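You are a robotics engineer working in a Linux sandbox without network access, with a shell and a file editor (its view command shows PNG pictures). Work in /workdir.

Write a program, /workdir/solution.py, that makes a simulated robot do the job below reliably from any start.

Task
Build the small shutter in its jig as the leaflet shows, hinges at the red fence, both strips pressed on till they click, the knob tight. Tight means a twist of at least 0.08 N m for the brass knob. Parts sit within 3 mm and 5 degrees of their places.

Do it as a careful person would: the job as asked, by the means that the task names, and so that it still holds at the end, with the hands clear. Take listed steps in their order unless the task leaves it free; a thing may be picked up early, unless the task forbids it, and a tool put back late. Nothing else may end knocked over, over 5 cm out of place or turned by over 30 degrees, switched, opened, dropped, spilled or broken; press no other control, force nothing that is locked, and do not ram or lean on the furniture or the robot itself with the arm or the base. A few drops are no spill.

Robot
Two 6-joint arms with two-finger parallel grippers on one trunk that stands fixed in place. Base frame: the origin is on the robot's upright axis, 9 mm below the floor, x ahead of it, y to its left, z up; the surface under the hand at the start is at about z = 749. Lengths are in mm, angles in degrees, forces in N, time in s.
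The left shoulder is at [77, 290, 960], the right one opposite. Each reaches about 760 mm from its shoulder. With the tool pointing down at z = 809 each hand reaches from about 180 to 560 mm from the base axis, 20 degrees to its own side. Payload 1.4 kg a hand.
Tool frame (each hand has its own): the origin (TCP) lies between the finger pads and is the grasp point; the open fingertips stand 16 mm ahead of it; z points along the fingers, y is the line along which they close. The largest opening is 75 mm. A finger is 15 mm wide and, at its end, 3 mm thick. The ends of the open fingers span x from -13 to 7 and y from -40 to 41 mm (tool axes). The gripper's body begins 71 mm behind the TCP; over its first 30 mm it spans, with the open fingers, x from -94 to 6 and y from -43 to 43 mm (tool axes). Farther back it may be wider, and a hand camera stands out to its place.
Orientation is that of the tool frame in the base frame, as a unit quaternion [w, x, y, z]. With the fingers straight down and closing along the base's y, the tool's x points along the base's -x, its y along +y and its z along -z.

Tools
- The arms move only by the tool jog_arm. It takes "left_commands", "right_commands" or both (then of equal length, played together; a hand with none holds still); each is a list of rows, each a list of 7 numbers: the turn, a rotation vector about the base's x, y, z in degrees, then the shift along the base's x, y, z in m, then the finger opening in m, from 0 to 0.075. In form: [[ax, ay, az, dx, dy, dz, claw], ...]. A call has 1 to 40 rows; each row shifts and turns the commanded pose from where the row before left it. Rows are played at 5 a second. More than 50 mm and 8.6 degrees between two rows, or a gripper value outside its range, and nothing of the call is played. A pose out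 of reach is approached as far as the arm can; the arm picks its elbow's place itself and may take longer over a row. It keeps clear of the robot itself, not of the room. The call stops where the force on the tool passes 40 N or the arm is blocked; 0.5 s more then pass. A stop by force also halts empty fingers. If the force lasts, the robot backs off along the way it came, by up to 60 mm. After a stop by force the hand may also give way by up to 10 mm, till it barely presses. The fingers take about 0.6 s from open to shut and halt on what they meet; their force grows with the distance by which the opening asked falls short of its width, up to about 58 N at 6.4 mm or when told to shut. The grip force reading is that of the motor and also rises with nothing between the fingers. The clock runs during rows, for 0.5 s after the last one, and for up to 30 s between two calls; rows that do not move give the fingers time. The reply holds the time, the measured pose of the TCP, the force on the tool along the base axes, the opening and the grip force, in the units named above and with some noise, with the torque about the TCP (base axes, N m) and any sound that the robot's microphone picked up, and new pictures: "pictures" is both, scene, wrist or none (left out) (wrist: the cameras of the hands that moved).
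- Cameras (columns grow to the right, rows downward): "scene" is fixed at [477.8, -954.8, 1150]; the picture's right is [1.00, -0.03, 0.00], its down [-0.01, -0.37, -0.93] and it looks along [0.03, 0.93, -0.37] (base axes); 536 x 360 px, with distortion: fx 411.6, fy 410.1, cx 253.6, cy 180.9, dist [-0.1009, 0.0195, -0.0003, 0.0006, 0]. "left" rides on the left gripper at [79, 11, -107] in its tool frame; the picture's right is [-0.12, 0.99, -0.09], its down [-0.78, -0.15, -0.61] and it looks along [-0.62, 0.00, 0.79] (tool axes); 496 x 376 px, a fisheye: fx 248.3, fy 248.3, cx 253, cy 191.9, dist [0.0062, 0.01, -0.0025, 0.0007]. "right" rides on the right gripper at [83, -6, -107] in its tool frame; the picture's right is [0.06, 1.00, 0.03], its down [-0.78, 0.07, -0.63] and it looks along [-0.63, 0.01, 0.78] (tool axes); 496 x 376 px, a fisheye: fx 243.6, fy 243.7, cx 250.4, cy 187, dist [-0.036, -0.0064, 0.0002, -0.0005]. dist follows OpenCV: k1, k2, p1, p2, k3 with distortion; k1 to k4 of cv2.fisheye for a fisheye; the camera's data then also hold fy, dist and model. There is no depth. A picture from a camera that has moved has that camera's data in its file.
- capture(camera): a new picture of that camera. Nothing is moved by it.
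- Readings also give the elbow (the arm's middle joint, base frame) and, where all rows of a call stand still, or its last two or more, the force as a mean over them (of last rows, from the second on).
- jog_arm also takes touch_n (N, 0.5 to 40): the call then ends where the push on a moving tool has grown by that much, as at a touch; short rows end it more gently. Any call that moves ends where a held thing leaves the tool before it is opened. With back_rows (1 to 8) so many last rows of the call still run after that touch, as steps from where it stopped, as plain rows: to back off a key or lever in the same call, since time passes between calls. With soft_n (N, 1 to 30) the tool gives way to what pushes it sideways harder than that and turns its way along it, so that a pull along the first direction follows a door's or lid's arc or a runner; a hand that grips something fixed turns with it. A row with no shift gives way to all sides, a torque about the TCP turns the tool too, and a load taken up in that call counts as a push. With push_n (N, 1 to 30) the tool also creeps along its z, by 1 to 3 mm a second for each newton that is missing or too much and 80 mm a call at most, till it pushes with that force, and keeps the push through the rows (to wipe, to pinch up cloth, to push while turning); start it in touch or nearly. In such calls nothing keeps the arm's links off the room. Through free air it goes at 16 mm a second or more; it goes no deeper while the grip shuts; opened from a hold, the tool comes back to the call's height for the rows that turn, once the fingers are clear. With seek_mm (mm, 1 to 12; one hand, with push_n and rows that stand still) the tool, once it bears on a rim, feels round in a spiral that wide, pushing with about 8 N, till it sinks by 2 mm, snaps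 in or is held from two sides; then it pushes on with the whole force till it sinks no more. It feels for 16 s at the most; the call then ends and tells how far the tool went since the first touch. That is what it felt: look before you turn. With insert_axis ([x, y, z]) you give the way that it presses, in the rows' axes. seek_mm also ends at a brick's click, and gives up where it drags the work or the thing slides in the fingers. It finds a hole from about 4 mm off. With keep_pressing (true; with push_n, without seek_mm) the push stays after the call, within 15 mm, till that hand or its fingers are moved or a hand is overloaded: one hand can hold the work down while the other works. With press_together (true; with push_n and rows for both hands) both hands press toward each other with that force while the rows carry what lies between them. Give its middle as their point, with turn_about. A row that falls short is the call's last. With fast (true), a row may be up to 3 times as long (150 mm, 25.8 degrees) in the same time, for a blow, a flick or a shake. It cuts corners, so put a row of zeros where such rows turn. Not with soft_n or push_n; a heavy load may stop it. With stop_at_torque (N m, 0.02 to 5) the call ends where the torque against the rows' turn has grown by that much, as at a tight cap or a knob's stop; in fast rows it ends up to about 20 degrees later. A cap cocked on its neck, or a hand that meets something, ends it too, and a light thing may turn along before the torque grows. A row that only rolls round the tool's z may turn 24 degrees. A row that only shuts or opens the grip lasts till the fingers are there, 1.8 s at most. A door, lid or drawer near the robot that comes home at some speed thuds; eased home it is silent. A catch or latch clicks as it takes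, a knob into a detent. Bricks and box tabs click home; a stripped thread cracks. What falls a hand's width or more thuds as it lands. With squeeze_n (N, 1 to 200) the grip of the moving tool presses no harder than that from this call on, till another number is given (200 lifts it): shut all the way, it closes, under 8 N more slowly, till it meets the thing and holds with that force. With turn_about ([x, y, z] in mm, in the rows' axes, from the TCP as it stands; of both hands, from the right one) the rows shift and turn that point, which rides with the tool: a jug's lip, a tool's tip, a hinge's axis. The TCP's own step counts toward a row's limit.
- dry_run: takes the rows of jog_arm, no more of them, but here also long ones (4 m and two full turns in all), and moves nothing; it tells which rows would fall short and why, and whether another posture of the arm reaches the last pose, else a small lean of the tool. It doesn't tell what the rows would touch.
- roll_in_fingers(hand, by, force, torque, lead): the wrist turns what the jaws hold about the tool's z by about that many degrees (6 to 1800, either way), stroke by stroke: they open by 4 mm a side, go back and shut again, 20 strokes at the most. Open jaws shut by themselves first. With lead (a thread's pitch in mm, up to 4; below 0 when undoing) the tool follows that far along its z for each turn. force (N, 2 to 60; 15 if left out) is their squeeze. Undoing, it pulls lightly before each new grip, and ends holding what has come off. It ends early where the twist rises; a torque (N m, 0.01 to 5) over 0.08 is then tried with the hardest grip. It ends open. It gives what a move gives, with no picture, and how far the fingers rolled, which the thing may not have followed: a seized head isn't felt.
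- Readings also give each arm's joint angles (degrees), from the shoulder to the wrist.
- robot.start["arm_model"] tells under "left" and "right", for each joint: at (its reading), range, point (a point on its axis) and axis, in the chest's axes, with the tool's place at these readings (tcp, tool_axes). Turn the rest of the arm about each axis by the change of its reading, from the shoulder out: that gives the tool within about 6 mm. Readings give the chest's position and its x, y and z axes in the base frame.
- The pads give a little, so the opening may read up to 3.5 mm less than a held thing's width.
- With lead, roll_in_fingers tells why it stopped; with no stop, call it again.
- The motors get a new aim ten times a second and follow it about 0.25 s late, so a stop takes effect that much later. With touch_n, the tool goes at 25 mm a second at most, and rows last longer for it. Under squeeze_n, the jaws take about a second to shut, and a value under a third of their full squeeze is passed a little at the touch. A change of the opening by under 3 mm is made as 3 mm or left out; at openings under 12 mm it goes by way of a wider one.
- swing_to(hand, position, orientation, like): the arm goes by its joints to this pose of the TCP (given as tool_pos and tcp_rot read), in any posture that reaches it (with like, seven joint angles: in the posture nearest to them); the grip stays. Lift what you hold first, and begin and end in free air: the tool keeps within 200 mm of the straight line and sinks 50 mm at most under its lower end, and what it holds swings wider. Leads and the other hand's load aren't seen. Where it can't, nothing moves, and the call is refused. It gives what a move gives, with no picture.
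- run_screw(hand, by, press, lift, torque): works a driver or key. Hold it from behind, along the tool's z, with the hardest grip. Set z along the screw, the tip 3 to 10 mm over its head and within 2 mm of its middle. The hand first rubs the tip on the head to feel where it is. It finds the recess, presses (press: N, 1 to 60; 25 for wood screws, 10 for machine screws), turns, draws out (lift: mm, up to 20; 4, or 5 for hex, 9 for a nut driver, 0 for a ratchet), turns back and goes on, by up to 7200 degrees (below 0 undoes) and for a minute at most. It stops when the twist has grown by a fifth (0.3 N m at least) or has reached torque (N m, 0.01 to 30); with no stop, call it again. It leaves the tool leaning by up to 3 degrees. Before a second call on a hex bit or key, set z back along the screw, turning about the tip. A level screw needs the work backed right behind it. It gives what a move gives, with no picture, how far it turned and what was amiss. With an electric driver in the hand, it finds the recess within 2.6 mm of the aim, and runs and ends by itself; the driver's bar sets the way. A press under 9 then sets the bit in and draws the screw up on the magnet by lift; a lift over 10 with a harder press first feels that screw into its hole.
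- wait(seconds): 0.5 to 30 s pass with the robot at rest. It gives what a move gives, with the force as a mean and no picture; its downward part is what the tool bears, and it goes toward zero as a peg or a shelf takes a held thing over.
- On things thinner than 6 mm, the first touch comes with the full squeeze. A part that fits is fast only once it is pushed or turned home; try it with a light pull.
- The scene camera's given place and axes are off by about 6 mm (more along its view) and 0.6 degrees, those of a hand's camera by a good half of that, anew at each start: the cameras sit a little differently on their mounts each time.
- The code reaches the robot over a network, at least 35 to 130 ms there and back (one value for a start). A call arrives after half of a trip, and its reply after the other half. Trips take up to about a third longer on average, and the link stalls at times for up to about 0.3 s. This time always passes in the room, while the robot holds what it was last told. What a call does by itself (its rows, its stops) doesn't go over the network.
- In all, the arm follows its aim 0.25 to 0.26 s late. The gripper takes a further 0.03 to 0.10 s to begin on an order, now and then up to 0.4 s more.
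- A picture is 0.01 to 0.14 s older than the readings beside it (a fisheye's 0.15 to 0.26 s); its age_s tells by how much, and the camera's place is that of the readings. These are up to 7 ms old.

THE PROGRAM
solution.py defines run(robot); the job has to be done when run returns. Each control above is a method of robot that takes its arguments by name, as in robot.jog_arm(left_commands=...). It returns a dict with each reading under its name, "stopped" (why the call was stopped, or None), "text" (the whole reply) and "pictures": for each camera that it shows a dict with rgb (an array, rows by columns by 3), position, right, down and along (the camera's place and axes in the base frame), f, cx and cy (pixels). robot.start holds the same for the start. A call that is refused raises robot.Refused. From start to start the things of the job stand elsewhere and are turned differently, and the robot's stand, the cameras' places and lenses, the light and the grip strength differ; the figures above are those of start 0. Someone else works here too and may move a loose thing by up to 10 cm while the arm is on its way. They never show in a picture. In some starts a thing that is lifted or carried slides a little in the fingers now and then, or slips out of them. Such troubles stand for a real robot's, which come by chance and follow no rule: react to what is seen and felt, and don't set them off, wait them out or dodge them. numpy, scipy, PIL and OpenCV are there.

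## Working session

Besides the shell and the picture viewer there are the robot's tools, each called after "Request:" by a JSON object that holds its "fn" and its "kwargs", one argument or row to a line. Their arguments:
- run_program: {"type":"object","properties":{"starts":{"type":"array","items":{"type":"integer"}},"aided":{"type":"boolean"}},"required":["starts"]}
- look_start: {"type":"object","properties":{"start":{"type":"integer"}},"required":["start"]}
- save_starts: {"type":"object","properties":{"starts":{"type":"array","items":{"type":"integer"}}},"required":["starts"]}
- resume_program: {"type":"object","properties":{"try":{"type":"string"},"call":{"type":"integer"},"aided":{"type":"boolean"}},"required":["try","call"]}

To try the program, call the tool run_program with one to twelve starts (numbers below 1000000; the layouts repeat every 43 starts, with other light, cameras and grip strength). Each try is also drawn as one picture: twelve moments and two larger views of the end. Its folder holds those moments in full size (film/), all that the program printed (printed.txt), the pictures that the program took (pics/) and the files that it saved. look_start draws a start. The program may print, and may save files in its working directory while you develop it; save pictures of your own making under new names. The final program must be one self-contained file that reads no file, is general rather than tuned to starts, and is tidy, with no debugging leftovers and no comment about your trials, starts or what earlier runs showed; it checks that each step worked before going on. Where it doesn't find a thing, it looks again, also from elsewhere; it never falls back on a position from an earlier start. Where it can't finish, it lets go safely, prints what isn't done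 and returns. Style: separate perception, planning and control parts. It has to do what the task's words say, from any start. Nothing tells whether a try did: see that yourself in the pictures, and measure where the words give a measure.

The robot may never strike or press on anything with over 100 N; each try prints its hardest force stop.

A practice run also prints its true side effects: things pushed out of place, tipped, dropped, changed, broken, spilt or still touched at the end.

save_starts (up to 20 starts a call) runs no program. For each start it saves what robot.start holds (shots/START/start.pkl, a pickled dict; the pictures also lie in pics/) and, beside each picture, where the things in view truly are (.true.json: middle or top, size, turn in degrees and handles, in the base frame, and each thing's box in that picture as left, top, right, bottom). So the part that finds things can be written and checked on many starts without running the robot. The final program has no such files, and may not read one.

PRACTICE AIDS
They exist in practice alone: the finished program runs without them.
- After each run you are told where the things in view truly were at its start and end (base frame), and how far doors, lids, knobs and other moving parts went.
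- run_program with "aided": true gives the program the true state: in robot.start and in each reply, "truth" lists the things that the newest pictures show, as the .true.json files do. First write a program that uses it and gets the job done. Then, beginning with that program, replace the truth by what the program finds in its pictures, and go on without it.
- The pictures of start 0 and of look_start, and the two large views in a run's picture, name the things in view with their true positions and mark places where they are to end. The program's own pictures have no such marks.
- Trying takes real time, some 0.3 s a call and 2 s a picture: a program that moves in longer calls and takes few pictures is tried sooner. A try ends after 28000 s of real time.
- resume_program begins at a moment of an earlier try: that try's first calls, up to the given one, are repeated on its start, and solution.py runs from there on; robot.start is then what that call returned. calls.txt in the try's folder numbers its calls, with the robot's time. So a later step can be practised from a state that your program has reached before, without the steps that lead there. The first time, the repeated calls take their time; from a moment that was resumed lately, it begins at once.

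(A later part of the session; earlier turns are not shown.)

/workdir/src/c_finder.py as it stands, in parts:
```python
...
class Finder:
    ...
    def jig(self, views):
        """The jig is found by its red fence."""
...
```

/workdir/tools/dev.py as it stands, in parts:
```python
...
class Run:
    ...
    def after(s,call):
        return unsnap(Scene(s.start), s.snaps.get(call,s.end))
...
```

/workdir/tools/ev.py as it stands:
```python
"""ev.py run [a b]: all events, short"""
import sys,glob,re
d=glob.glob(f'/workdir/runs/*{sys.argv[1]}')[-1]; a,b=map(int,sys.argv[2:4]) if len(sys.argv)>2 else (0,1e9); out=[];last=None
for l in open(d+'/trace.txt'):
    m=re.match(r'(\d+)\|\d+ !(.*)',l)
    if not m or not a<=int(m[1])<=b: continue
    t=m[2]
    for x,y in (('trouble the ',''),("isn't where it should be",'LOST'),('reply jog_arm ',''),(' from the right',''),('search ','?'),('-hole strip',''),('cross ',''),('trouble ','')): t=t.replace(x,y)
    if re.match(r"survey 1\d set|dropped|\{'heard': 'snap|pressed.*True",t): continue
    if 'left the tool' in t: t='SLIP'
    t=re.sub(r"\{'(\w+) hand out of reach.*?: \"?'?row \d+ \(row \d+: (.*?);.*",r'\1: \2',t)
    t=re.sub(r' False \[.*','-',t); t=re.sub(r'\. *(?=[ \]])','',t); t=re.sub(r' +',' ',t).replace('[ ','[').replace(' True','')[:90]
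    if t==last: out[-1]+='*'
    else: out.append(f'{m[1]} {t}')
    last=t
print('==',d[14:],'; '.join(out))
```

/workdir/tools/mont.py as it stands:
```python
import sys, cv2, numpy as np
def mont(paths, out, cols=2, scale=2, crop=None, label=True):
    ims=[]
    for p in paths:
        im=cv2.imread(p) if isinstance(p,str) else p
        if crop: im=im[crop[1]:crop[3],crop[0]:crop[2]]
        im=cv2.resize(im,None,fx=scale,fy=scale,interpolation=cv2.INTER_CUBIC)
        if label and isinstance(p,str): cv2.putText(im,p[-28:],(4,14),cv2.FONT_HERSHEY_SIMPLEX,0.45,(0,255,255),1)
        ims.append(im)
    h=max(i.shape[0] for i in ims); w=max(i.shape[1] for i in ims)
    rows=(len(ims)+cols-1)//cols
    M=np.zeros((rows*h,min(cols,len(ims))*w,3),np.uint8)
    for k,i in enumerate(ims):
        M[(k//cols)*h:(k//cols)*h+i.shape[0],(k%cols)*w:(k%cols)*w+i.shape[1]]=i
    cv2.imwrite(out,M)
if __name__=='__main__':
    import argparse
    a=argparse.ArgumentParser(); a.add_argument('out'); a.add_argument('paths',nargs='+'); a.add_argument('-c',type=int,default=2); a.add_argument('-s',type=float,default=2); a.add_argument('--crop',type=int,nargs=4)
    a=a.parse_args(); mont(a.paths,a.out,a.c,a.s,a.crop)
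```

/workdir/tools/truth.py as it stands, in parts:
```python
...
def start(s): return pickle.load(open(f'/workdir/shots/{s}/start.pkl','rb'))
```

```bash
cd /workdir && cat src/f_control.py src/g_survey.py src/i_job.py
```

```text
# ======================================================================================================================
# Control: moving soft arms with sticky joints
# ======================================================================================================================

LAG = np.array([0.3, 0.85, 0.5, 0.25, 0.38, 0.36])
SHAKE = LAG * [1, 1, -1, 1, 1, 1]
STIFFNESS = np.radians([80, 80, 80, 11, 11, 11])
FULL_SQUEEZE = 200
FADING = np.linspace(1.8, 0.6, 8) * (-1) ** np.arange(8)


class Trouble(Exception):
    """A step didn't work out; the job looks again and tries anew."""


class Lost(Trouble):
    """A thing isn't where it was believed to be."""

    def __init__(self, thing):
        super().__init__("the %s isn't where it should be" % thing.kind)
        self.thing = thing


class Arm:
    """Moves one arm. Its aim is the posture that it would come to rest in if its joints had no friction."""

    def __init__(self, robot, scene, hand):
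        self.robot, self.scene, self.hand, self.tool = robot, scene, hand, scene.tools[hand]
        self.aim, self.opening, self.reply, self.heard = self.tool.joints, OPEN, robot.start, ''

    def take(self, reply):
        self.reply = reply
        self.heard += str(reply.get('heard', ''))
        for hand, tool in self.scene.tools.items():
            tool.follow(read_joints(hand, reply), reply[hand + '_finger_gap'])

    def rows(self, postures):
        """Rows for jog_arm that lead through the postures, each with the posture that it ends in."""
        rows, last = [], self.aim
        for joints in postures:
            before, after = forward(self.hand, last), forward(self.hand, joints)
            step = np.r_[to_twist(after @ inv(before))[3:], (after - before)[:3, 3] / 1000]
            parts = int(max(norm(step[:3]) / 8.3, norm(step[3:]) / 0.048)) + 1
            row = [*map(float, step / parts), float(self.opening / 1000)]
            rows += [(row, reached) for reached in np.linspace(last, joints, parts + 1)[1:]]
            last = joints
        return rows

    def play(self, postures, opening=None, **options):
        """Commands the postures one after the other. Tells whether the arm went through them all."""
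        self.opening = self.opening if opening is None else min(opening, OPEN)
        rows = self.rows(postures)
        for first in range(0, len(rows), 40):
            commands, reached = zip(*rows[first:first + 40])
            self.take(self.robot.jog_arm(**{self.hand + '_commands': list(commands)}, **options))
            self.aim = reached[-1]
            if self.reply['stopped'] or any('out of reach' in key for key in self.reply):
                trace('stopped', self.hand, self.reply['stopped'], {k: v for k, v in self.reply.items() if 'reach' in k})
                self.aim = self.tool.joints
                return False
        return True

    def travel(self, route, opening=None):
        """Follows a route through free air and waits till the arm is at rest."""
        if route is None:
            raise Trouble('no free way for the %s arm' % self.hand)
        stops = [self.aim, *route]
        postures = [joints for pair in zip(stops, stops[1:]) for joints in between(self.hand, *pair, 32, 7)]
        if not self.play(postures + postures[-1:] * 2, opening):
            raise Trouble('the %s arm was stopped on its way' % self.hand)
        self.aim = np.clip(self.aim, self.tool.joints - LAG - 1.2, self.tool.joints + LAG + 1.2)

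    def shake(self, goal, opening=None):
        """Moves to a posture and shakes the joints loose there with a fading to and fro."""
        shaken = [goal + SHAKE * share for share in FADING]
        if not self.play(between(self.hand, self.aim, goal, 12, 5) + shaken + [goal], opening):
            raise Trouble('the %s arm met something' % self.hand)

    def settle(self, pose, sideways=1.0, upward=3.0, opening=None):
        """Brings the tool to a pose in free air, within the tolerances if it can, and learns from what it misses by."""
        goal = self.reaching(pose)
        wanted = forward(self.hand, goal)
        for gain in (0.45, 0.35, 0.3, 0.3):
            self.shake(goal, opening)
            self.aim = goal + gain * (self.tool.joints - goal)
            reached = forward(self.hand, self.tool.joints)
            off, turned = (reached - wanted)[:3, 3], to_twist(reached @ inv(wanted))[5]
            trace('settle', self.hand, goal[2].round(), off, turned)
            if norm([*off[:2], 2 * turned]) < sideways and abs(off[2]) < upward:
                return

    def reaching(self, pose, slack=2.5):
        joints = self.tool.joints_for(pose)
        if joint_room(joints) < -slack:
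            raise Trouble('out of reach of the %s arm' % self.hand)
        return joints

    def strain(self, joints, force):
        """How far past a posture the joints have to be told to go for the fingertips to press with a force in N."""
        frames = joint_frames(self.hand, joints)
        rates = (adjoint(shift(*-apply(frames[6], [0, 0, FINGERTIP]))) @ joint_twists(frames))[:3]
        return np.degrees(rates.T @ force) / 1000 / STIFFNESS

    def glide(self, *poses, stride=3.0, force=(0, 0, 0)):
        """Moves the tool straight through the poses, its joints kept loose and commanded ahead of their lag."""
        postures, last = [], self.tool.joints
        for start, pose in zip((self.tool.pose, *poses), poses):
            way, goal = to_twist(inv(start) @ pose), self.reaching(pose)
            count = int(max(norm(way[:3]), 2 * norm(way[3:])) / stride) + 2
            ahead, last = LAG * np.clip((goal - last) / 0.25, -1, 1), goal
            postures += [self.reaching(start @ from_twist(way * share), 6) + 0.5 * ahead
                         for share in np.sin(np.linspace(0, np.pi / 2, count + 1)[1:]) ** 2]
        postures = [joints + 0.7 * SHAKE * (-1) ** k for k, joints in enumerate(postures + [last + 0.3 * ahead] * 2)]
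        return self.play([joints + self.strain(joints, force) for joints in postures + [last]])

    def bear(self, joints, forces):
        """Presses at a posture with one force after the other, the joints kept loose. Gives the tool's place."""
        ahead = LAG * np.clip(self.strain(joints, [0, 0, -10]), -1, 1) * [0, 1, 1, 0, 0, 0]
        shakes = np.outer([*(-1) ** np.arange(len(forces) - 1), 0], SHAKE)
        self.play([joints + (ahead + shake) / 2 + self.strain(joints, force) for shake, force in zip(shakes, forces)])
        return self.tool.pose[:3, 3]

    def feel_in(self, pose, rows=74):
        """Bears down lightly at a pose while a growing sideways force goes round, so that a peg finds its hole.

        Tells whether the tool is then held from both sides.
        """
        joints, down = self.reaching(pose), np.array([0, 0, -3.0])
        across = 2.4 * turn('z', joints[0])[:3, 1]
        around = turn('z', 57 * np.arange(-rows, 0))[:, :3, :3] @ np.linspace(across / 8 + 0.4 * down, across + down, rows)[..., None]
        ends = self.bear(joints, [*around[..., 0], *[down + across] * 6]), self.bear(joints, [down, *[down - across] * 6])
        middle = self.bear(joints, [down] * 5)
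        trace('felt', joints[2].round(), norm(np.subtract(*ends)[:2]), *[end - pose[:3, 3] for end in (*ends, middle)])
        return norm(np.subtract(*ends)[:2]) < 10 and norm((middle - pose[:3, 3])[:2]) < 7

    def rise(self, height):
        """Lifts the tool straight up, and also inward where the arm is too short for that."""
        inward = unit((SHOULDER[self.hand] - self.tool.pose[:3, 3]) * [1, 1, 0])
        for pose in shift(*np.outer(inward, [0, 10, 25, 50, -15])) @ shift(z=height) @ self.tool.pose:
            if joint_room(self.tool.joints_for(pose)) > min(joint_room(self.tool.joints) - 1, 0):
                return self.glide(pose, stride=8)

    def push(self, force, rows=4):
        """Leans on what the hand or its load touches with a force in N, and lets up again. Gives the force read."""
        rest = self.tool.joints
        strain, rising = self.strain(rest, force), np.linspace(0, 1, int(norm(force) / 3) + 2)[1:]
        self.play([rest + strain * share for share in rising] + [rest + strain + SHAKE * (-1) ** k for k in range(rows)]
                  + [rest + strain])
        felt = np.array(self.reply[self.hand + '_contact_force'])
        trace('pushed', force, felt, self.tool.joints - rest)
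        self.play(list(np.linspace(self.aim, self.tool.joints, len(rising) // 2 + 2)[1:]))
        return felt

    def twist(self, poses):
        """Turns what the hand holds through the poses, bearing down lightly. Gives the torque read against the turn."""
        self.play([joints + self.strain(joints, [0, 0, -2]) for joints in map(self.reaching, poses)])
        return self.reply[self.hand + '_wrist_torque'][2]

    def grip(self, opening, squeeze=FULL_SQUEEZE):
        self.play([self.aim] * (2 if squeeze == FULL_SQUEEZE else 5), opening, squeeze_n=squeeze)
        return self.tool.gap

    def look(self):
        tools = self.scene.tools.items()
        return View(self.hand, self.robot.capture(camera=self.hand)['pictures'][self.hand],
                    {hand: tool.joints for hand, tool in tools}, {hand: tool.gap for hand, tool in tools})


# ======================================================================================================================
# The job: getting to know the bench, then part after part
# ======================================================================================================================


class Survey:
    """Moves the cameras about till the things that aren't known are found."""

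    def __init__(self, scene, arms, start):
        self.scene, self.arms, self.finder = scene, arms, Finder(scene)
        joints = {hand: tool.joints for hand, tool in scene.tools.items()}
        self.views = [View(hand, start['pictures'][hand], joints, dict.fromkeys(HANDS, OPEN)) for hand in HANDS]
        for view in self.views:
            scene.calibrate_mount(view)
        self.lookouts, self.places = {hand: Lookout(scene, hand) for hand in HANDS}, []

    def look_from(self, hand, route):
        if route:
            self.arms[hand].travel(route, OPEN)
            self.views.append(self.arms[hand].look())
        return bool(route)

    def resume(self):
        """Returns the belief about the arms from older views to the present."""
        self.scene.enter(self.views[-1])

    def park(self, hand):
        """Takes an arm out of the other's way."""
        space, arm = Space(self.scene, hand), self.arms[hand]
        for inward in (-40, -25, -10, 0):
            joints = posture(hand, inward, 270, 970)
            if space.room(joints, enough=40) >= 40 or not inward:
                if np.abs(joints - arm.tool.joints).max() > 3:
                    arm.travel(space.route(joints))
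                return

    def first_look(self):
        """Finds the jig from high postures close to the trunk. Till the leaflet is seen, a large one is assumed."""
        scene, leaflet = self.scene, self.scene.all('leaflet')[0]
        for inward, reach, height in ((0, 300, 985), (28, 320, 985), (15, 240, 985), (30, 260, 960), (12, 350, 965)):
            for hand in sorted(HANDS, key=lambda hand: abs(scene.tools[hand].pose[1, 3])):
                if self.look_from(hand, Space(scene, hand).route(posture(hand, inward, reach, height))):
                    scene.calibrate_mount(self.views[-1])
            if inward:
                prior = scene.save()
                self.finder.jig(self.views)
                if scene.jig.found:
                    self.finder.refit(self.views, prior, 6)
                    scene.put(leaflet, scene.jig, shift(y=190), np.zeros(6))
                    self.finder.leaflet(self.views)
                self.resume()
                if scene.jig.found:
                    return prior
        raise Trouble("the jig wasn't found")

    def cover(self, points, wanted, most):
        """Takes new views, with whichever hand is nearer, till each of the points was seen well enough."""
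        seen = np.zeros(len(points))
        for _ in range(most):
            lacking = (wanted - seen).clip(0)
            if lacking.mean() < 0.1 * wanted:
                break
            side = np.average(np.tanh(points[:, 1] / 100), weights=lacking)
            for hand in HANDS[::1 if side > 0 else -1]:
                lookout = self.lookouts[hand]
                if self.look_from(hand, lookout.route(points, lacking, self.places)):
                    camera = self.scene.cameras[hand].pose
                    seen += lookout.worth(camera[None], points)[0]
                    self.places.append(camera[:3, 3])
                    break

    def bench(self):
        """Points on the part of the bench where the kit is laid out."""
        x, y = np.meshgrid(np.arange(-560, 561, 56.0), np.arange(-130, 300, 52.0))
        return apply(self.scene.jig.pose, np.c_[x.ravel(), y.ravel(), 0 * x.ravel() + 20])

    def around(self, place, reach):
        x, y = np.meshgrid(*[np.linspace(-reach, reach, 7) + middle for middle in place[:2]])
        return apply(self.scene.table.pose, np.c_[x.ravel(), y.ravel(), 0 * x.ravel() + 20])

    def find_kit(self):
        """Looks over the bench, from more and more places, till all of the kit is found."""
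        scene, finder = self.scene, self.finder
        prior = self.first_look()

        def missing(*kinds):
            return [thing for thing in scene.all(*kinds) if not thing.found]

        def find_parts(*method):
            parts = missing('stile', 'strip', 'rail')
            if parts:
                finder.parts(self.views, parts, *method)
            if any(thing.found for thing in parts):
                finder.refit(self.views, prior, 2)

        for attempt, most in enumerate((10, 6, 6, 6)):
            self.cover(self.bench(), 1.3, most)
            middle = apply(scene.jig.pose, [0, 100, 0])
            finder.refit(self.views, prior, 4)
            finder.leaflet(self.views)
            for _ in range(2):
                find_parts(Plan, bar_pattern, 0.6)
            if missing('rack'):
                finder.rack(self.views)
            find_parts(EdgePlan, frame_pattern, 0.7)
            for thing in missing('stile', 'strip', 'rail') * (attempt > 0):
                finder.stray(self.views, thing, middle, 650)
            finder.rest()
            if missing('knob'):
                finder.knob(self.views, middle, 500 if attempt < 2 else 650, may_lie=attempt > 1)
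            self.resume()
            trace('!survey', len(self.views), {thing.kind for thing in missing('')})
            if not missing(''):
                return scene.mark_bench()
        raise Trouble("the %s wasn't found" % missing('')[0].kind)

    def search(self, thing, likely):
        """Looks for a thing, which may be at one of the likely poses, around its last place and then all over the bench.

        Each wide look is followed by a close one at what was most like the thing.
        """
        scene, finder = self.scene, self.finder
        self.views, self.places = [], self.places[-6:]

        def look(points, wanted, most):
            count, middle, thing.found = len(self.views), points.mean(0), False
            self.cover(points, wanted, most)
            if not self.views:
                raise Trouble('no place to look from')
            for view in self.views[count:]:
                scene.track(view, [known for known in scene.known() if known.kind not in FITTINGS[1:]])
            finder.refit_rack(self.views)
            reach = np.abs(points - middle).max() + thing.half[0] + 30
            if thing.kind == 'knob':
                finder.knob(self.views, middle, reach, may_lie=True)
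            else:
                finder.stray(self.views, thing, middle, reach, likely)
            self.resume()
            trace('!search', thing.kind, len(self.views), thing.found, thing.pose[:3, 3].round(), thing.pose[2, :3])

        near = self.around(thing.pose[:3, 3], 110 + thing.half[0] / 2)
        for wide in ((near, 2.5, 4), (near, 2.5, 3), (self.bench(), 1.3, 8)):
            look(*wide)
            if finder.lead is not None:
                look(self.around(finder.lead, 10 + thing.half[0] / 2), 5, 3)
            if thing.found:
                return
        raise Trouble("the %s wasn't found" % thing.kind)


class Job:
    """Works through the leaflet. After any trouble it goes on from what is then known about the bench."""
    MOVES_PER_PART = 16

    def __init__(self, robot):
        self.robot, self.scene = robot, Scene(robot.start)
        self.arms = {hand: Arm(robot, self.scene, hand) for hand in HANDS}
        self.survey = Survey(self.scene, self.arms, robot.start)
        self.handling = Handling(self.scene, self.arms, self.survey)
        self.steps = leaflet_steps(self.scene)
        self.seats = [seat for step in self.steps for seat in step]
        self.misses = self.misses_at_grasp = 0
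        self.fallen, self.presses = [], []

    def build(self):
        self.survey.find_kit()
        for step in self.steps:
            self.misses = 0
            for _ in range(self.MOVES_PER_PART * len(step)):
                if all(seat.done for seat in step):
                    break
                self.attempt(self.advance, step)
            else:
                raise Trouble('too many tries at one step')

    def attempt(self, action, *arguments):
        try:
            action(*arguments)
        except (Trouble, self.robot.Refused) as trouble:
            trace('!trouble', trouble)
            self.misses += 1
            for thing in self.scene.known():
                if thing is getattr(trouble, 'thing', None) or thing.held and thing.parent.gap < 1.5:
                    self.forget(thing)
            for arm in self.arms.values():
                if arm.opening == 0 and all(thing.parent is not arm.tool for thing in self.scene.things):
                    arm.grip(arm.tool.gap + 14)
            self.handling.back_off()

    def forget(self, thing):
        self.fallen += [thing] * thing.held
        self.scene.attach(thing, self.scene.table)
        thing.found = False
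        for seat in self.seats:
            if seat.thing is thing:
                seat.thing, seat.fast = None, False

    def recover(self, thing, step):
        """Finds a thing again. It may have fallen into a seat, and stays there if that is one of this step's."""
        seats = [seat for seat in self.seats if seat.kind == thing.kind and not seat.thing]
        self.survey.search(thing, [thing.pose] + [self.scene.jig.pose @ seat.resting for seat in seats])
        if thing.kind.endswith(('rail', 'slat', 'strip')) and thing.pose[2, 2] < 0:
            self.scene.relabel(thing, turn('x', 180))
        for seat, symmetry in itertools.product(seats, symmetries(thing.kind)):
            if seat in step and seat.holds(thing, thing.pose @ symmetry):
                self.scene.relabel(thing, symmetry)
                return self.handling.accept(thing, seat)

    def in_the_way(self, thing):
        """Whether a loose thing lies in or on the jig."""
        jig = self.scene.jig
        return (np.abs((inv(jig.pose) @ thing.pose)[:2, 3]) < jig.half[:2]).all()

    def advance(self, step):
        """Does the next thing that a step needs."""
        for thing in self.scene.things:
            if not thing.found:
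                return self.recover(thing, step)
        for seat in step:
            if seat.thing and not seat.done:
                return self.handling.tighten(seat) if seat.kind == 'knob' else self.fasten(seat)
        seated = [seat.thing for seat in self.seats]
        pairs = [(thing, seat) for seat in step if not seat.thing
                 for thing in self.scene.all(seat.kind) if thing not in seated]
        knob = self.scene.all('knob')[0], self.seats[-1]
        held = [pair for pair in pairs + [knob] if pair[0].held]
        if knob not in pairs and held in ([], [knob]):
            transfer = Transfer(self.scene, *knob)
            move = (held or self.in_the_way(knob[0]) or not transfer.direct()) and transfer.by_stopover()
            if move:
                return self.make(move)
        regrasp = held and self.misses - self.misses_at_grasp == 3
        moves = [Transfer(self.scene, *pair, self.misses).best(regrasp) for pair in held or pairs]
        trace('moves', [round(m.cost, 1) if m else None for m in moves])
        if any(moves):
            return self.make(min(filter(None, moves), key=lambda move: (not self.in_the_way(move.thing), move.cost)))
        if held:
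            raise Trouble('nowhere to put the %s' % held[0][0].kind)
        drags = [plan_drag(self.scene, thing, hand) for thing in dict(pairs) for hand in HANDS]
        if not any(drags):
            raise Trouble('the %s is out of reach' % pairs[0][0].kind)
        drag = min(filter(None, drags), key=lambda plan: plan.cost)
        return self.handling.drag(drag.thing, drag)

    def fasten(self, seat):
        """Presses a strip on. One that won't click is put on anew, and the other way up if it has had a fall."""
        self.presses.append(seat)
        count = self.presses.count(seat) % 3
        if count:
            return self.handling.press(seat, (14, 19, 24) if count == 1 else (22, 28))
        if seat.thing in self.fallen:
            self.scene.relabel(seat.thing, turn('x', 180))
        seat.thing = None

    def make(self, move):
        trace('move', move.thing.kind, move.cost, move.thing.held, move.take.hand, move.put.hand, bool(move.passing), move.seated)
        if move.passing or not move.thing.held:
            self.misses_at_grasp, self.handling.watch.places = self.misses, []
        if not move.thing.held:
            self.handling.take(move.thing, move.take)
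        elif move.passing:
            self.handling.pass_on(move.thing, *move.passing)
        elif move.seated:
            self.handling.insert(move.thing, move.put, move.seat)
        else:
            self.handling.set_down(move.thing, move.put)

    def inspect(self):
        """Takes a last look at the work. A part that isn't seen in its seat doesn't count."""
        scene, watch = self.scene, self.handling.watch
        things = [seat.thing for seat in self.seats if seat.thing]
        matches = dict.fromkeys(things, Match())
        for hand in HANDS * bool(things):
            if watch.post(hand, scene.jig, [scene.jig.pose @ shift(y=y) for y in (-STILE_Y, STILE_Y)]):
                seen = scene.track(self.arms[hand].look(), [scene.jig] + things)
                matches = {thing: match + seen[thing] for thing, match in matches.items()}
            self.survey.park(hand)
        trace('inspected', ' '.join('%d/%d' % (m.seen, m.total) for m in matches.values()))
        for thing, match in matches.items():
            if match.total > (130 if 'stile' in thing.kind else 30) and match.share < 0.25:
                self.forget(thing)

    def finish(self):
        """Leaves the hands empty and clear of the work, and tells what isn't done."""
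        for thing in self.scene.things:
            if thing.held:
                self.attempt(self.handling.abandon, thing)
        self.attempt(self.inspect)
        for hand in HANDS * 2:
            self.attempt(self.survey.park, hand)
        undone = [seat.name for seat in self.seats if not seat.done]
        print('Not done: %s.' % ', '.join(undone) if undone else 'The shutter is built.')


def run(robot):
    job = Job(robot)
    try:
        job.build()
    except (Trouble, robot.Refused) as trouble:
        print('Giving up: %s.' % trouble)
    job.finish()
```

```bash
cd /workdir && awk -F'|' '$1>=60 && $1<=150' runs/041_start40/trace.txt | cut -c1-220 | head -120; ls runs/041_start40
```

```text
60|142 fixed right 380/441
60|142 sight studded stile [20.  3. 76.  9.] [ 0.  0. -0. -0.  0.  0.]
60|142 sight studded stile [ 20.  12. 103.  54.] [-4.37 -1.22 -8.42 -1.24  5.07 -0.92]
61|145 settle right 63.00 [-6.34 -4.55 -7.05] -0.01
62|148 settle right 63.00 [-2.96 -1.85 -2.38] 0.02
63|150 settle right 63.00 [-1.12 -0.4  -0.19] -0.16
64|153 set down [-0.13 -0.99 -0.59  0.09 -0.05 -0.07]
66|156 moves [np.float64(24.9), np.float64(2.5)]
66|156 move studded stile 2.53 False left left False True
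69|169 fixed left 299/383
69|169 sight studded stile [ 49.  31. 120.  76.] [ 0.77  1.44  0.29 -0.03 -0.09 -0.29]
69|169 sight studded stile [ 49.  31. 119.  76.] [ 0.82  1.57  0.34 -0.04 -0.1  -0.29]
70|172 settle left 52.00 [-1.13  0.74 -1.86] 0.14
71|172 fixed left 246/306
71|172 sight studded stile [43. 28. 97. 72.] [-0.59  0.02 -0.06 -0.01 -0.08  0.34]
71|172 sight studded stile [43. 27. 98. 73.] [-0.9   0.05 -0.02 -0.   -0.09  0.36]
72|175 settle left 54.00 [-0.5 -2.1  3.3] -0.03
73|178 settle left 54.00 [-0.77  0.47 -0.4 ] -0.02
74|181 down 2.43 [-0.17 -1.15 -2.43  0.06  0.11  0.02]
75|182 gripped 30.40 31.00 [-0.74 -0.69 -2.47  0.2   0.17 -0.  ]
76|184 moves [np.float64(0.3)]
76|184 move studded stile 0.28 True left left False True
80|192 fixed right 257/354
80|192 fixed left 115/149
80|192 sight studded stile [ 88.  60. 173.  44.] [ 1.43 -0.1  -2.59  1.37  1.19  0.2 ]
80|192 sight studded stile [ 89.  56. 175.  45.] [ 2.26 -0.04 -3.95  1.61  1.65  0.35]
81|195 settle left 64.00 [ 0.05 -1.03 -0.6 ] -0.04
83|195 fixed right 258/347
83|195 fixed left 105/129
83|195 sight studded stile [ 87.  62. 171.  58.] [ 0.22  0.58 -1.42  0.34  0.15  0.12]
83|195 sight studded stile [ 89.  68. 172.  60.] [ 2.39  0.51 -3.2   0.04 -0.87 -0.14]
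83|195 lined 1.82 [ 1.74  0.   -1.89  1.74  0.24 -2.4 ] [0.57 0.46 0.51 0.73 0.25 0.12]
84|198 settle left 64.00 [-0.83  1.55 -2.97] 0.07
85|200 settle left 64.00 [-1.59  0.27 -2.23] 0.11
86|203 settle left 64.00 [-0.91  1.93 -2.59] 0.18
87|205 settle left 64.00 [0.86 0.53 0.59] 0.09
89|205 fixed right 258/348
89|205 fixed left 104/135
89|205 sight studded stile [ 90.  69. 169.  62.] [ 0.57  0.02 -0.14 -0.06 -0.42  0.04]
89|205 sight studded stile [ 90.  73. 171.  69.] [ 2.11  0.   -1.53 -0.1  -1.79 -0.04]
89|205 lined 0.86 [-0.12  0.48  0.45 -0.13  0.85 -0.16] [0.52 0.42 0.45 0.58 0.24 0.1 ]
90|208 inserted [3.06 2.22 4.33 3.03 2.06 8.5 ]
91|210 inserted [3.82 2.02 3.94 3.79 2.   8.74]
94|213 fixed right 243/348
94|213 fixed left 117/140
94|213 sight studded stile [ 65.  39. 158.  54.] [ 0.08  0.02 -0.02 -0.02 -0.13  0.03]
94|213 sight studded stile [ 65.  47. 159.  64.] [ 1.64 -0.13 -1.49 -0.44 -2.43 -0.09]
94|213 in studded stile left [ 6.3  2.7 -4.5  5.7  2.1 14.1]
94|213 inserted [ 6.31  2.67 -4.47  5.75  2.13 14.11]
95|215 !trouble the studded stile didn't go in
96|218 moves [np.float64(0.6)]
96|218 move studded stile 0.59 True left left False True
101|226 fixed right 188/241
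101|226 fixed left 117/150
101|226 sight studded stile [105.  80. 206.  65.] [ 0.59  0.    0.28  0.01  0.4  -0.07]
101|226 sight studded stile [105.  79. 206.  65.] [ 0.61 -0.01  0.29 -0.02  0.44 -0.08]
102|230 settle left 62.00 [ 0.76  0.7  -2.97] 0.03
104|230 fixed right 218/270
104|230 fixed left 106/135
104|230 sight studded stile [102.  73. 191.  62.] [ 0.18 -0.02 -0.02 -0.07 -0.37 -0.05]
104|230 sight studded stile [102.  74. 191.  63.] [-0.29 -0.01  0.24 -0.04 -0.88 -0.05]
104|230 lined 0.99 [-0.61  0.44 -3.24 -0.61  0.43 -2.59] [0.52 0.39 0.44 0.48 0.18 0.1 ]
105|232 inserted [1.57 1.77 3.41 1.54 1.12 6.99]
106|235 inserted [2.65 1.12 3.32 2.63 1.45 6.93]
109|237 fixed right 201/284
109|237 fixed left 107/140
109|237 sight studded stile [ 99.  58. 178.  39.] [ 0.1   0.05  0.11  0.06 -0.25  0.05]
109|237 sight studded stile [ 90.  65. 171.  58.] [ 1.97  0.08 -0.49  0.15 -2.93  0.15]
109|237 in studded stile left [ 5.7  2.  -5.7  5.   3.4 14.6]
109|237 inserted [ 5.7   1.99 -5.69  5.03  3.42 14.57]
110|240 !trouble the studded stile didn't go in
111|242 moves [np.float64(0.9)]
111|242 move studded stile 0.90 True left left False True
116|251 fixed right 253/348
116|251 fixed left 129/147
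116|251 sight studded stile [104.  80. 195.  61.] [-0.85  0.05  0.46  0.05  0.45 -0.01]
116|251 sight studded stile [104.  79. 195.  63.] [-0.85  0.05  0.49  0.06  0.39 -0.  ]
117|254 settle left 63.00 [-1.28  0.93 -2.87] 0.02
118|257 settle left 63.00 [-1.96  2.13 -2.3 ] -0.04
119|260 settle left 63.00 [-0.6   1.7  -2.53] 0.14
120|262 settle left 63.00 [-0.46 -0.41 -0.59] -0.02
122|262 fixed right 261/335
122|262 fixed left 120/139
122|262 sight studded stile [104.  77. 194.  63.] [ 0.05 -0.03 -0.01 -0.08 -0.4  -0.03]
122|262 sight studded stile [104.  76. 194.  63.] [ 0.07 -0.03  0.17 -0.09 -0.78 -0.05]
122|262 lined 1.41 [ 1.14 -0.32 -1.28  1.13 -0.83  0.81] [0.51 0.39 0.45 0.44 0.18 0.09]
123|265 inserted [3.05 2.7  2.95 3.   1.87 8.55]
124|267 inserted [5.14 3.8  1.41 5.06 3.25 8.31]
127|270 fixed right 237/329
127|270 fixed left 112/160
127|270 sight studded stile [100.  61. 178.  47.] [ 0.08  0.07  0.17  0.11 -0.36  0.06]
127|270 sight studded stile [ 90.  63. 164.  70.] [ 1.    0.08 -0.09  0.18 -2.38  0.13]
127|270 in studded stile left [ 7.1  3.6 -5.4  6.4  3.5 14.7]
127|270 inserted [ 7.09  3.57 -5.36  6.45  3.55 14.66]
128|272 !trouble the studded stile didn't go in
129|275 moves [np.float64(10.1)]
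129|275 move studded stile 10.14 True left left False False
132|281 fixed left 308/369
132|281 sight studded stile [37. 26. 50. 31.] [-0.3   0.02  0.31 -0.06  0.63 -0.01]
132|281 sight studded stile [37. 26. 50. 31.] [-0.32  0.04  0.33 -0.04  0.64 -0.  ]
133|284 settle left 44.00 [-4.59 -0.6  -8.89] -0.09
134|287 settle left 44.00 [-2.96  1.67 -7.81] -0.17
135|290 settle left 44.00 [-0.07 -1.87 -1.44] 0.08
136|292 set down [ 1.25 -0.23 -1.11  0.51 -0.43 -0.  ]
138|295 moves [np.float64(20.0), np.float64(4.3)]
138|295 move studded stile 4.28 False left left False True
140|298 fixed left 290/336
140|298 sight studded stile [ 42.  38. 110.  80.] [-0.95  1.64 -0.01 -0.   -0.03  0.1 ]
140|298 sight studded stile [ 42.  38. 110.  80.] [-1.01  1.74 -0.   -0.01 -0.03  0.1 ]
141|301 settle left 59.00 [ 3.22 -2.96  5.69] -0.08
142|304 settle left 59.00 [ 0.8  -0.99  1.19] -0.02
143|304 fixed left 244/297
143|304 sight studded stile [42. 37. 97. 70.] [ 0.04  0.39 -0.24 -0.   -0.07 -0.01]
143|304 sight studded stile [42. 37. 97. 70.] [ 0.03  0.43 -0.27  0.   -0.08 -0.  ]
144|307 settle left 60.00 [-1.06 -0.19 -0.87] -0.02
145|310 down 1.40 [-1.74 -0.46 -0.85  0.25 -0.52  0.07]
146|311 gripped 30.40 31.02 [-1.18  0.29 -2.29 -0.11 -0.07 -0.03]
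147|314 moves [np.float64(0.5)]
147|314 move studded stile 0.46 True left left False True
calls.txt
film
film.png
log.pkl
pics
printed.txt
solution.py
trace.txt
```

```bash
cd /workdir && cat tools/ov.py tools/zo.py tools/dev.py; python3 tools/ev.py 041_start40 | cut -c1-200 | head -70
```

```text
"""ov.py run call call ... : belief after each picture drawn over it (prefix b = before, r = raw)"""
exec(open('/workdir/tools/dev.py').read())
R=Run(sys.argv[1]); ims=[]; k=float(os.environ.get('K',1.5))
for a in sys.argv[2:]:
    v=R.view(int(a.lstrip('br'))); sc=R.scene(v.call) if a[0]=='b' else R.after(v.call)
    ims.append(cv2.resize(v.picture['rgb'][...,::-1],None,fx=k,fy=k,interpolation=cv2.INTER_CUBIC) if a[0]=='r' else overlay(sc,v,[t for t in sc.known() if t.kind not in('leaflet','rest')],k,a))
mont(ims,'/workdir/view/o.png',int(os.environ.get('C',2)),1)
"""zo.py run kind-or-x:y:z radius call... : zoomed overlays (belief after the call), raw above"""
exec(open('/workdir/tools/dev.py').read())
R=Run(sys.argv[1]); p=np.array(sys.argv[2].split(':'),float); r=float(sys.argv[3]); raw=[];ims=[]; S=int(os.environ.get('S',330))
for c in map(int,sys.argv[4:]):
    v=R.view(c); sc=R.after(int(os.environ.get('AT',v.call))); T=[t for t in sc.known() if t.kind not in FITTINGS[1:]]
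    if not os.environ.get('NOFIT'): sc.track(v,[t for t in T if not t.held])
    l=apply(inv(sc.enter(v)),p); px=sc.lenses[v.hand].project(l); k=S/2/(r/norm(l)*245); x,y=(px*k).astype(int)
    for L,im in ((raw,cv2.resize(v.picture['rgb'][...,::-1],None,fx=k,fy=k,interpolation=cv2.INTER_CUBIC)),(ims,overlay(sc,v,T,k=k))):
        im=np.pad(im,((S,S),(S,S),(0,0)))[y+S//2:y+S//2+S,x+S//2:x+S//2+S].copy(); cv2.putText(im,'%d %s'%(v.call,v.hand[0]),(3,14),0,.5,(0,255,255)); L.append(im)
mont(ims if os.environ.get('NORAW') else raw+ims,'/workdir/view/o.png',len(ims),1)
import os; os.environ["OPENBLAS_NUM_THREADS"]="1"
import sys,glob,pickle,time,os
sys.path.insert(0,'/workdir/tools')
for _f in sorted(glob.glob('/workdir/src/[a-x]_*.py')): exec(compile(open(_f).read(),_f,'exec'))
from mont import mont
np.set_printoptions(precision=2,suppress=True,linewidth=170)
def survey_views(path):
    log=pickle.load(open(path,'rb')); st=log[0][1]; V=[]
    def mk(h,r,p): return View(h,p,{k:read_joints(k,r) for k in HANDS},{k:r[k+'_finger_gap'] for k in HANDS})
    V=[mk(h,st,st['pictures'][h]) for h in HANDS]
    for e in log[1:]:
        if e[0]=='go': r=e[4]
        if e[0]=='shot': V.append(mk(e[1],r,e[4]['pictures'][e[1]]))
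    return st,V
def overlay(sc,v,things=None,k=2,text=''):
    sv=sc.save(); e=sc.outline(v,things or sc.known()); sc.restore(sv)
    im=cv2.resize(v.picture['rgb'][...,::-1],None,fx=k,fy=k,interpolation=cv2.INTER_CUBIC)
    cv2.drawContours(im,cv2.findContours(cv2.resize(v.clear,None,fx=k,fy=k),cv2.RETR_LIST,cv2.CHAIN_APPROX_SIMPLE)[0],-1,(255,0,255),1)
    if len(e.pixels):
        o,s=v.steps_across(e,e.pixels); ok=((np.abs(o)<1.1)&(s>0)).any(1)
        for p,g in zip(e.pixels,ok): cv2.circle(im,tuple(np.round(((p+.5)*k-.5)*4).astype(int)),5,(255,0,0) if g else (0,0,255),-1,cv2.LINE_AA,2)
    cv2.putText(im,text,(4,16),0,.55,(0,255,255),2)
    return im
def yaw(T): return np.degrees(np.arctan2(T[1,0],T[0,0]))
def rectify(sc,v,T,xr,yr,k=4,grid=10):
    a,b=np.meshgrid(np.arange(xr[0],xr[1],1/k),np.arange(yr[1],yr[0],-1/k)); cam=sc.enter(v)
    im=resample(np.ascontiguousarray(v.picture['rgb'][...,::-1]),sc.lenses[v.hand].project(apply(inv(cam)@T,np.dstack([a,b,0*a])*sc.scale)),cv2.INTER_CUBIC)
    for x in range(-1000,1000,grid):
        for y in range(-1000,1000,grid):
            i,j=int(round((yr[1]-y)*k)),int(round((x-xr[0])*k))
            if 0<=i<im.shape[0] and 0<=j<im.shape[1]:
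                big=x%(5*grid)==0 and y%(5*grid)==0; cv2.circle(im,(j,i),2 if big else 1,(0,0,255) if big else (255,0,0),-1)
                if big: cv2.putText(im,f'{x},{y}',(j+3,i-3),0,.4,(0,255,255))
    return im

def trace(*a): pass
def alltruth(s):
    log=pickle.load(open(f'/workdir/runs/010_start{s}/log.pkl','rb')); T={}
    for e in log:
        for t in e[-1].get('truth',[]): T[(t['name'],tuple(t['centre']))]=t
    return list(T.values())
import json
def unsnap(sc,d):
    sc.scale=d['scale']; sc.doubt=_grow(sc,d['doubt'].astype(float)); sc.grey=d['grey']; sc.bench=d.get('bench')
    for n,f in zip(sc.nodes,d['nodes']):
        vars(n).update(f); n.parent=None if f['parent'] is None else sc.nodes[f['parent']]
        if isinstance(n,Tool): n.local=np.pad(n.local,(0,21-len(n.local)))
    sc.all('leaflet')[0].shape=leaflet_shape(d['leaflet']); return sc
class Run:
    def __init__(s,name):
        s.dir=sorted(glob.glob(f'/workdir/runs/*{name}'))[-1]; vars(s).update(pickle.load(open(s.dir+'/log.pkl','rb')))
    def scene(s,call=None):
        return unsnap(Scene(s.start), s.end if call is None else [x for x in s.shots if x[0]>=call][0][2])
    def after(s,call):
        return unsnap(Scene(s.start), s.snaps.get(call,s.end))
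    def view(s,call):
        call,h,_=[x for x in s.shots if x[0]>=call][0]
        r=[c[2] for c in s.calls[:call] if 'time_s' in c[2]]; r=r[-1] if r else s.start
        f=sorted(glob.glob(f'{s.dir}/pics/*.png'),key=lambda f:int(os.path.basename(f).split('_')[0]))[-len(s.shots):][[x[0] for x in s.shots].index(call)]; assert h in f; p=json.load(open(f[:-3]+'json')); p['rgb']=cv2.imread(f)[...,::-1].copy()
        v=View(h,p,{k:read_joints(k,r) for k in HANDS},{k:r[k+'_finger_gap'] for k in HANDS}); v.call=call; return v
    def views(s,a=0,b=1e9):
        V=[View(h,s.start['pictures'][h],{k:read_joints(k,s.start) for k in HANDS},dict.fromkeys(HANDS,75.)) for h in HANDS] if a==0 else []
        for v in V: v.call=0
        return V+[s.view(x[0]) for x in s.shots if a<=x[0]<=b]

def _grow(sc,P):
    if len(P)<len(sc.doubt):
        for t in sc.tools.values(): P=np.insert(np.insert(P,[t.block.stop-3]*3,0,0),[t.block.stop-3]*3,0,1)
    return P
def layout(s):
    sc=pickle.load(open(f'/workdir/data/scene_{s}.pkl','rb'))['scene']
    for h in HANDS: sc.tools[h].joints=posture(h,-40,270,970); sc.tools[h].palm=palm_shape(sc.cameras[h].local)
    return sc
def topview(sc,extra=(),box=(150,950,-650,650),k=.62,text=''):
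    im=np.full((int((box[1]-box[0])*k),int((box[3]-box[2])*k),3),255,np.uint8)
    px=lambda P:np.int32(np.c_[box[3]-P[:,1],box[1]-P[:,0]]*k)
    for h in HANDS:
        for r in (486,600,700): cv2.circle(im,tuple(map(int,px(SHOULDER[h][None])[0])),int(r*k),(220,220,220))
    for B,col in (([t.body() for t in sc.known()],(0,120,0)),(extra,(0,0,255))):
        for sh,T in B:
            for c in sh.corners: cv2.polylines(im,[cv2.convexHull(px(apply(T,c)))],True,col)
    cv2.putText(im,text,(4,16),0,.55,(255,0,0),2); return im
def seated(sc):
    S=[s for st in leaflet_steps(sc) for s in st]
    for s in S:
        for t in sc.all(s.kind):
            if t.parent is sc.jig and s.holds(t,t.pose): s.thing=t
    return S
== 041_start40 95 studded stile didn't go in***********; 360 studded stile LOST; 368 ?studded stile 4-; 374 ?studded stile 7 [578 63 779] [0.05 -0.01 1]; 408 out of reach of the right arm
```

```bash
cd /workdir && rm -f view/o.png; K=1.7 python3 tools/ov.py 041_start40 87 88 92 93; grep -n "truth\|jig" runs/041_start40/printed.txt | head; python3 - <<'E'
exec(open('/workdir/tools/dev.py').read())
R=Run('041_start40')
for t in R.start['truth']: print({k:t[k] for k in t if k!='box'})
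sc=R.after(89); print(sc.scale, sc.jig.pose)
print([x[:2] for x in R.shots if 80<x[0]<100])
E
```

```text
{'name': 'hinged stile', 'centre': [635.0, -231.0, 763.0], 'size': [311.0, 37.0, 36.0], 'yaw': 4.0, 'tilt': 0, 'foot_top_z': [745.0, 781.0]}
{'name': 'studded stile', 'centre': [597.0, -336.0, 768.0], 'size': [311.0, 31.0, 46.0], 'yaw': -6.0, 'tilt': 0, 'foot_top_z': [745.0, 791.0]}
{'name': 'cross rail', 'centre': [621.0, 325.0, 753.0], 'size': [32.0, 194.0, 15.0], 'yaw': 174.0, 'tilt': 0, 'foot_top_z': [745.0, 760.0]}
{'name': 'cross rail', 'centre': [691.0, 259.0, 753.0], 'size': [32.0, 194.0, 15.0], 'yaw': 3.0, 'tilt': 0, 'foot_top_z': [745.0, 760.0]}
{'name': 'louver slat', 'centre': [492.0, 394.0, 765.0], 'size': [5.0, 148.0, 28.0], 'yaw': -88.0, 'tilt': 0, 'foot_top_z': [751.0, 779.0]}
{'name': 'louver slat', 'centre': [493.0, 364.0, 765.0], 'size': [5.0, 148.0, 28.0], 'yaw': -88.0, 'tilt': 0, 'foot_top_z': [751.0, 779.0]}
{'name': 'louver slat', 'centre': [494.0, 334.0, 765.0], 'size': [5.0, 148.0, 28.0], 'yaw': -88.0, 'tilt': 0, 'foot_top_z': [751.0, 779.0]}
{'name': 'louver slat', 'centre': [495.0, 304.0, 765.0], 'size': [5.0, 148.0, 28.0], 'yaw': -88.0, 'tilt': 0, 'foot_top_z': [751.0, 779.0]}
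{'name': 'louver slat', 'centre': [496.0, 273.0, 765.0], 'size': [5.0, 148.0, 28.0], 'yaw': -88.0, 'tilt': 0, 'foot_top_z': [751.0, 779.0]}
{'name': 'louver slat', 'centre': [497.0, 243.0, 765.0], 'size': [5.0, 148.0, 28.0], 'yaw': -88.0, 'tilt': 0, 'foot_top_z': [751.0, 779.0]}
{'name': 'louver slat', 'centre': [497.0, 213.0, 765.0], 'size': [5.0, 148.0, 28.0], 'yaw': -88.0, 'tilt': 0, 'foot_top_z': [751.0, 779.0]}
{'name': 'louver slat', 'centre': [498.0, 183.0, 765.0], 'size': [5.0, 148.0, 28.0], 'yaw': -88.0, 'tilt': 0, 'foot_top_z': [751.0, 779.0]}
{'name': 'two-hole strip', 'centre': [535.0, -420.0, 762.0], 'size': [311.0, 31.0, 7.0], 'yaw': -176.0, 'tilt': 0, 'foot_top_z': [758.0, 765.0]}
{'name': 'three-hole strip', 'centre': [526.0, -486.0, 762.0], 'size': [311.0, 31.0, 7.0], 'yaw': -176.0, 'tilt': 0, 'foot_top_z': [758.0, 765.0]}
{'name': 'brass knob', 'centre': [698.0, -88.0, 758.0], 'size': [27.0, 27.0, 26.0], 'yaw': 159.0, 'tilt': 0, 'foot_top_z': [745.0, 771.0]}
{'name': 'strip rest', 'centre': [529.0, -450.0, 752.0], 'size': [114.0, 215.0, 13.0], 'yaw': -93.0, 'tilt': 0, 'foot_top_z': [745.0, 758.0]}
1.000354329806868 [[  0.02   1.     0.   522.01]
 [ -1.     0.02   0.   -31.74]
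 [  0.    -0.     1.   747.23]
 [  0.     0.     0.     1.  ]]
[(82, 'right'), (83, 'left'), (88, 'right'), (89, 'left'), (93, 'right'), (94, 'left')]
```

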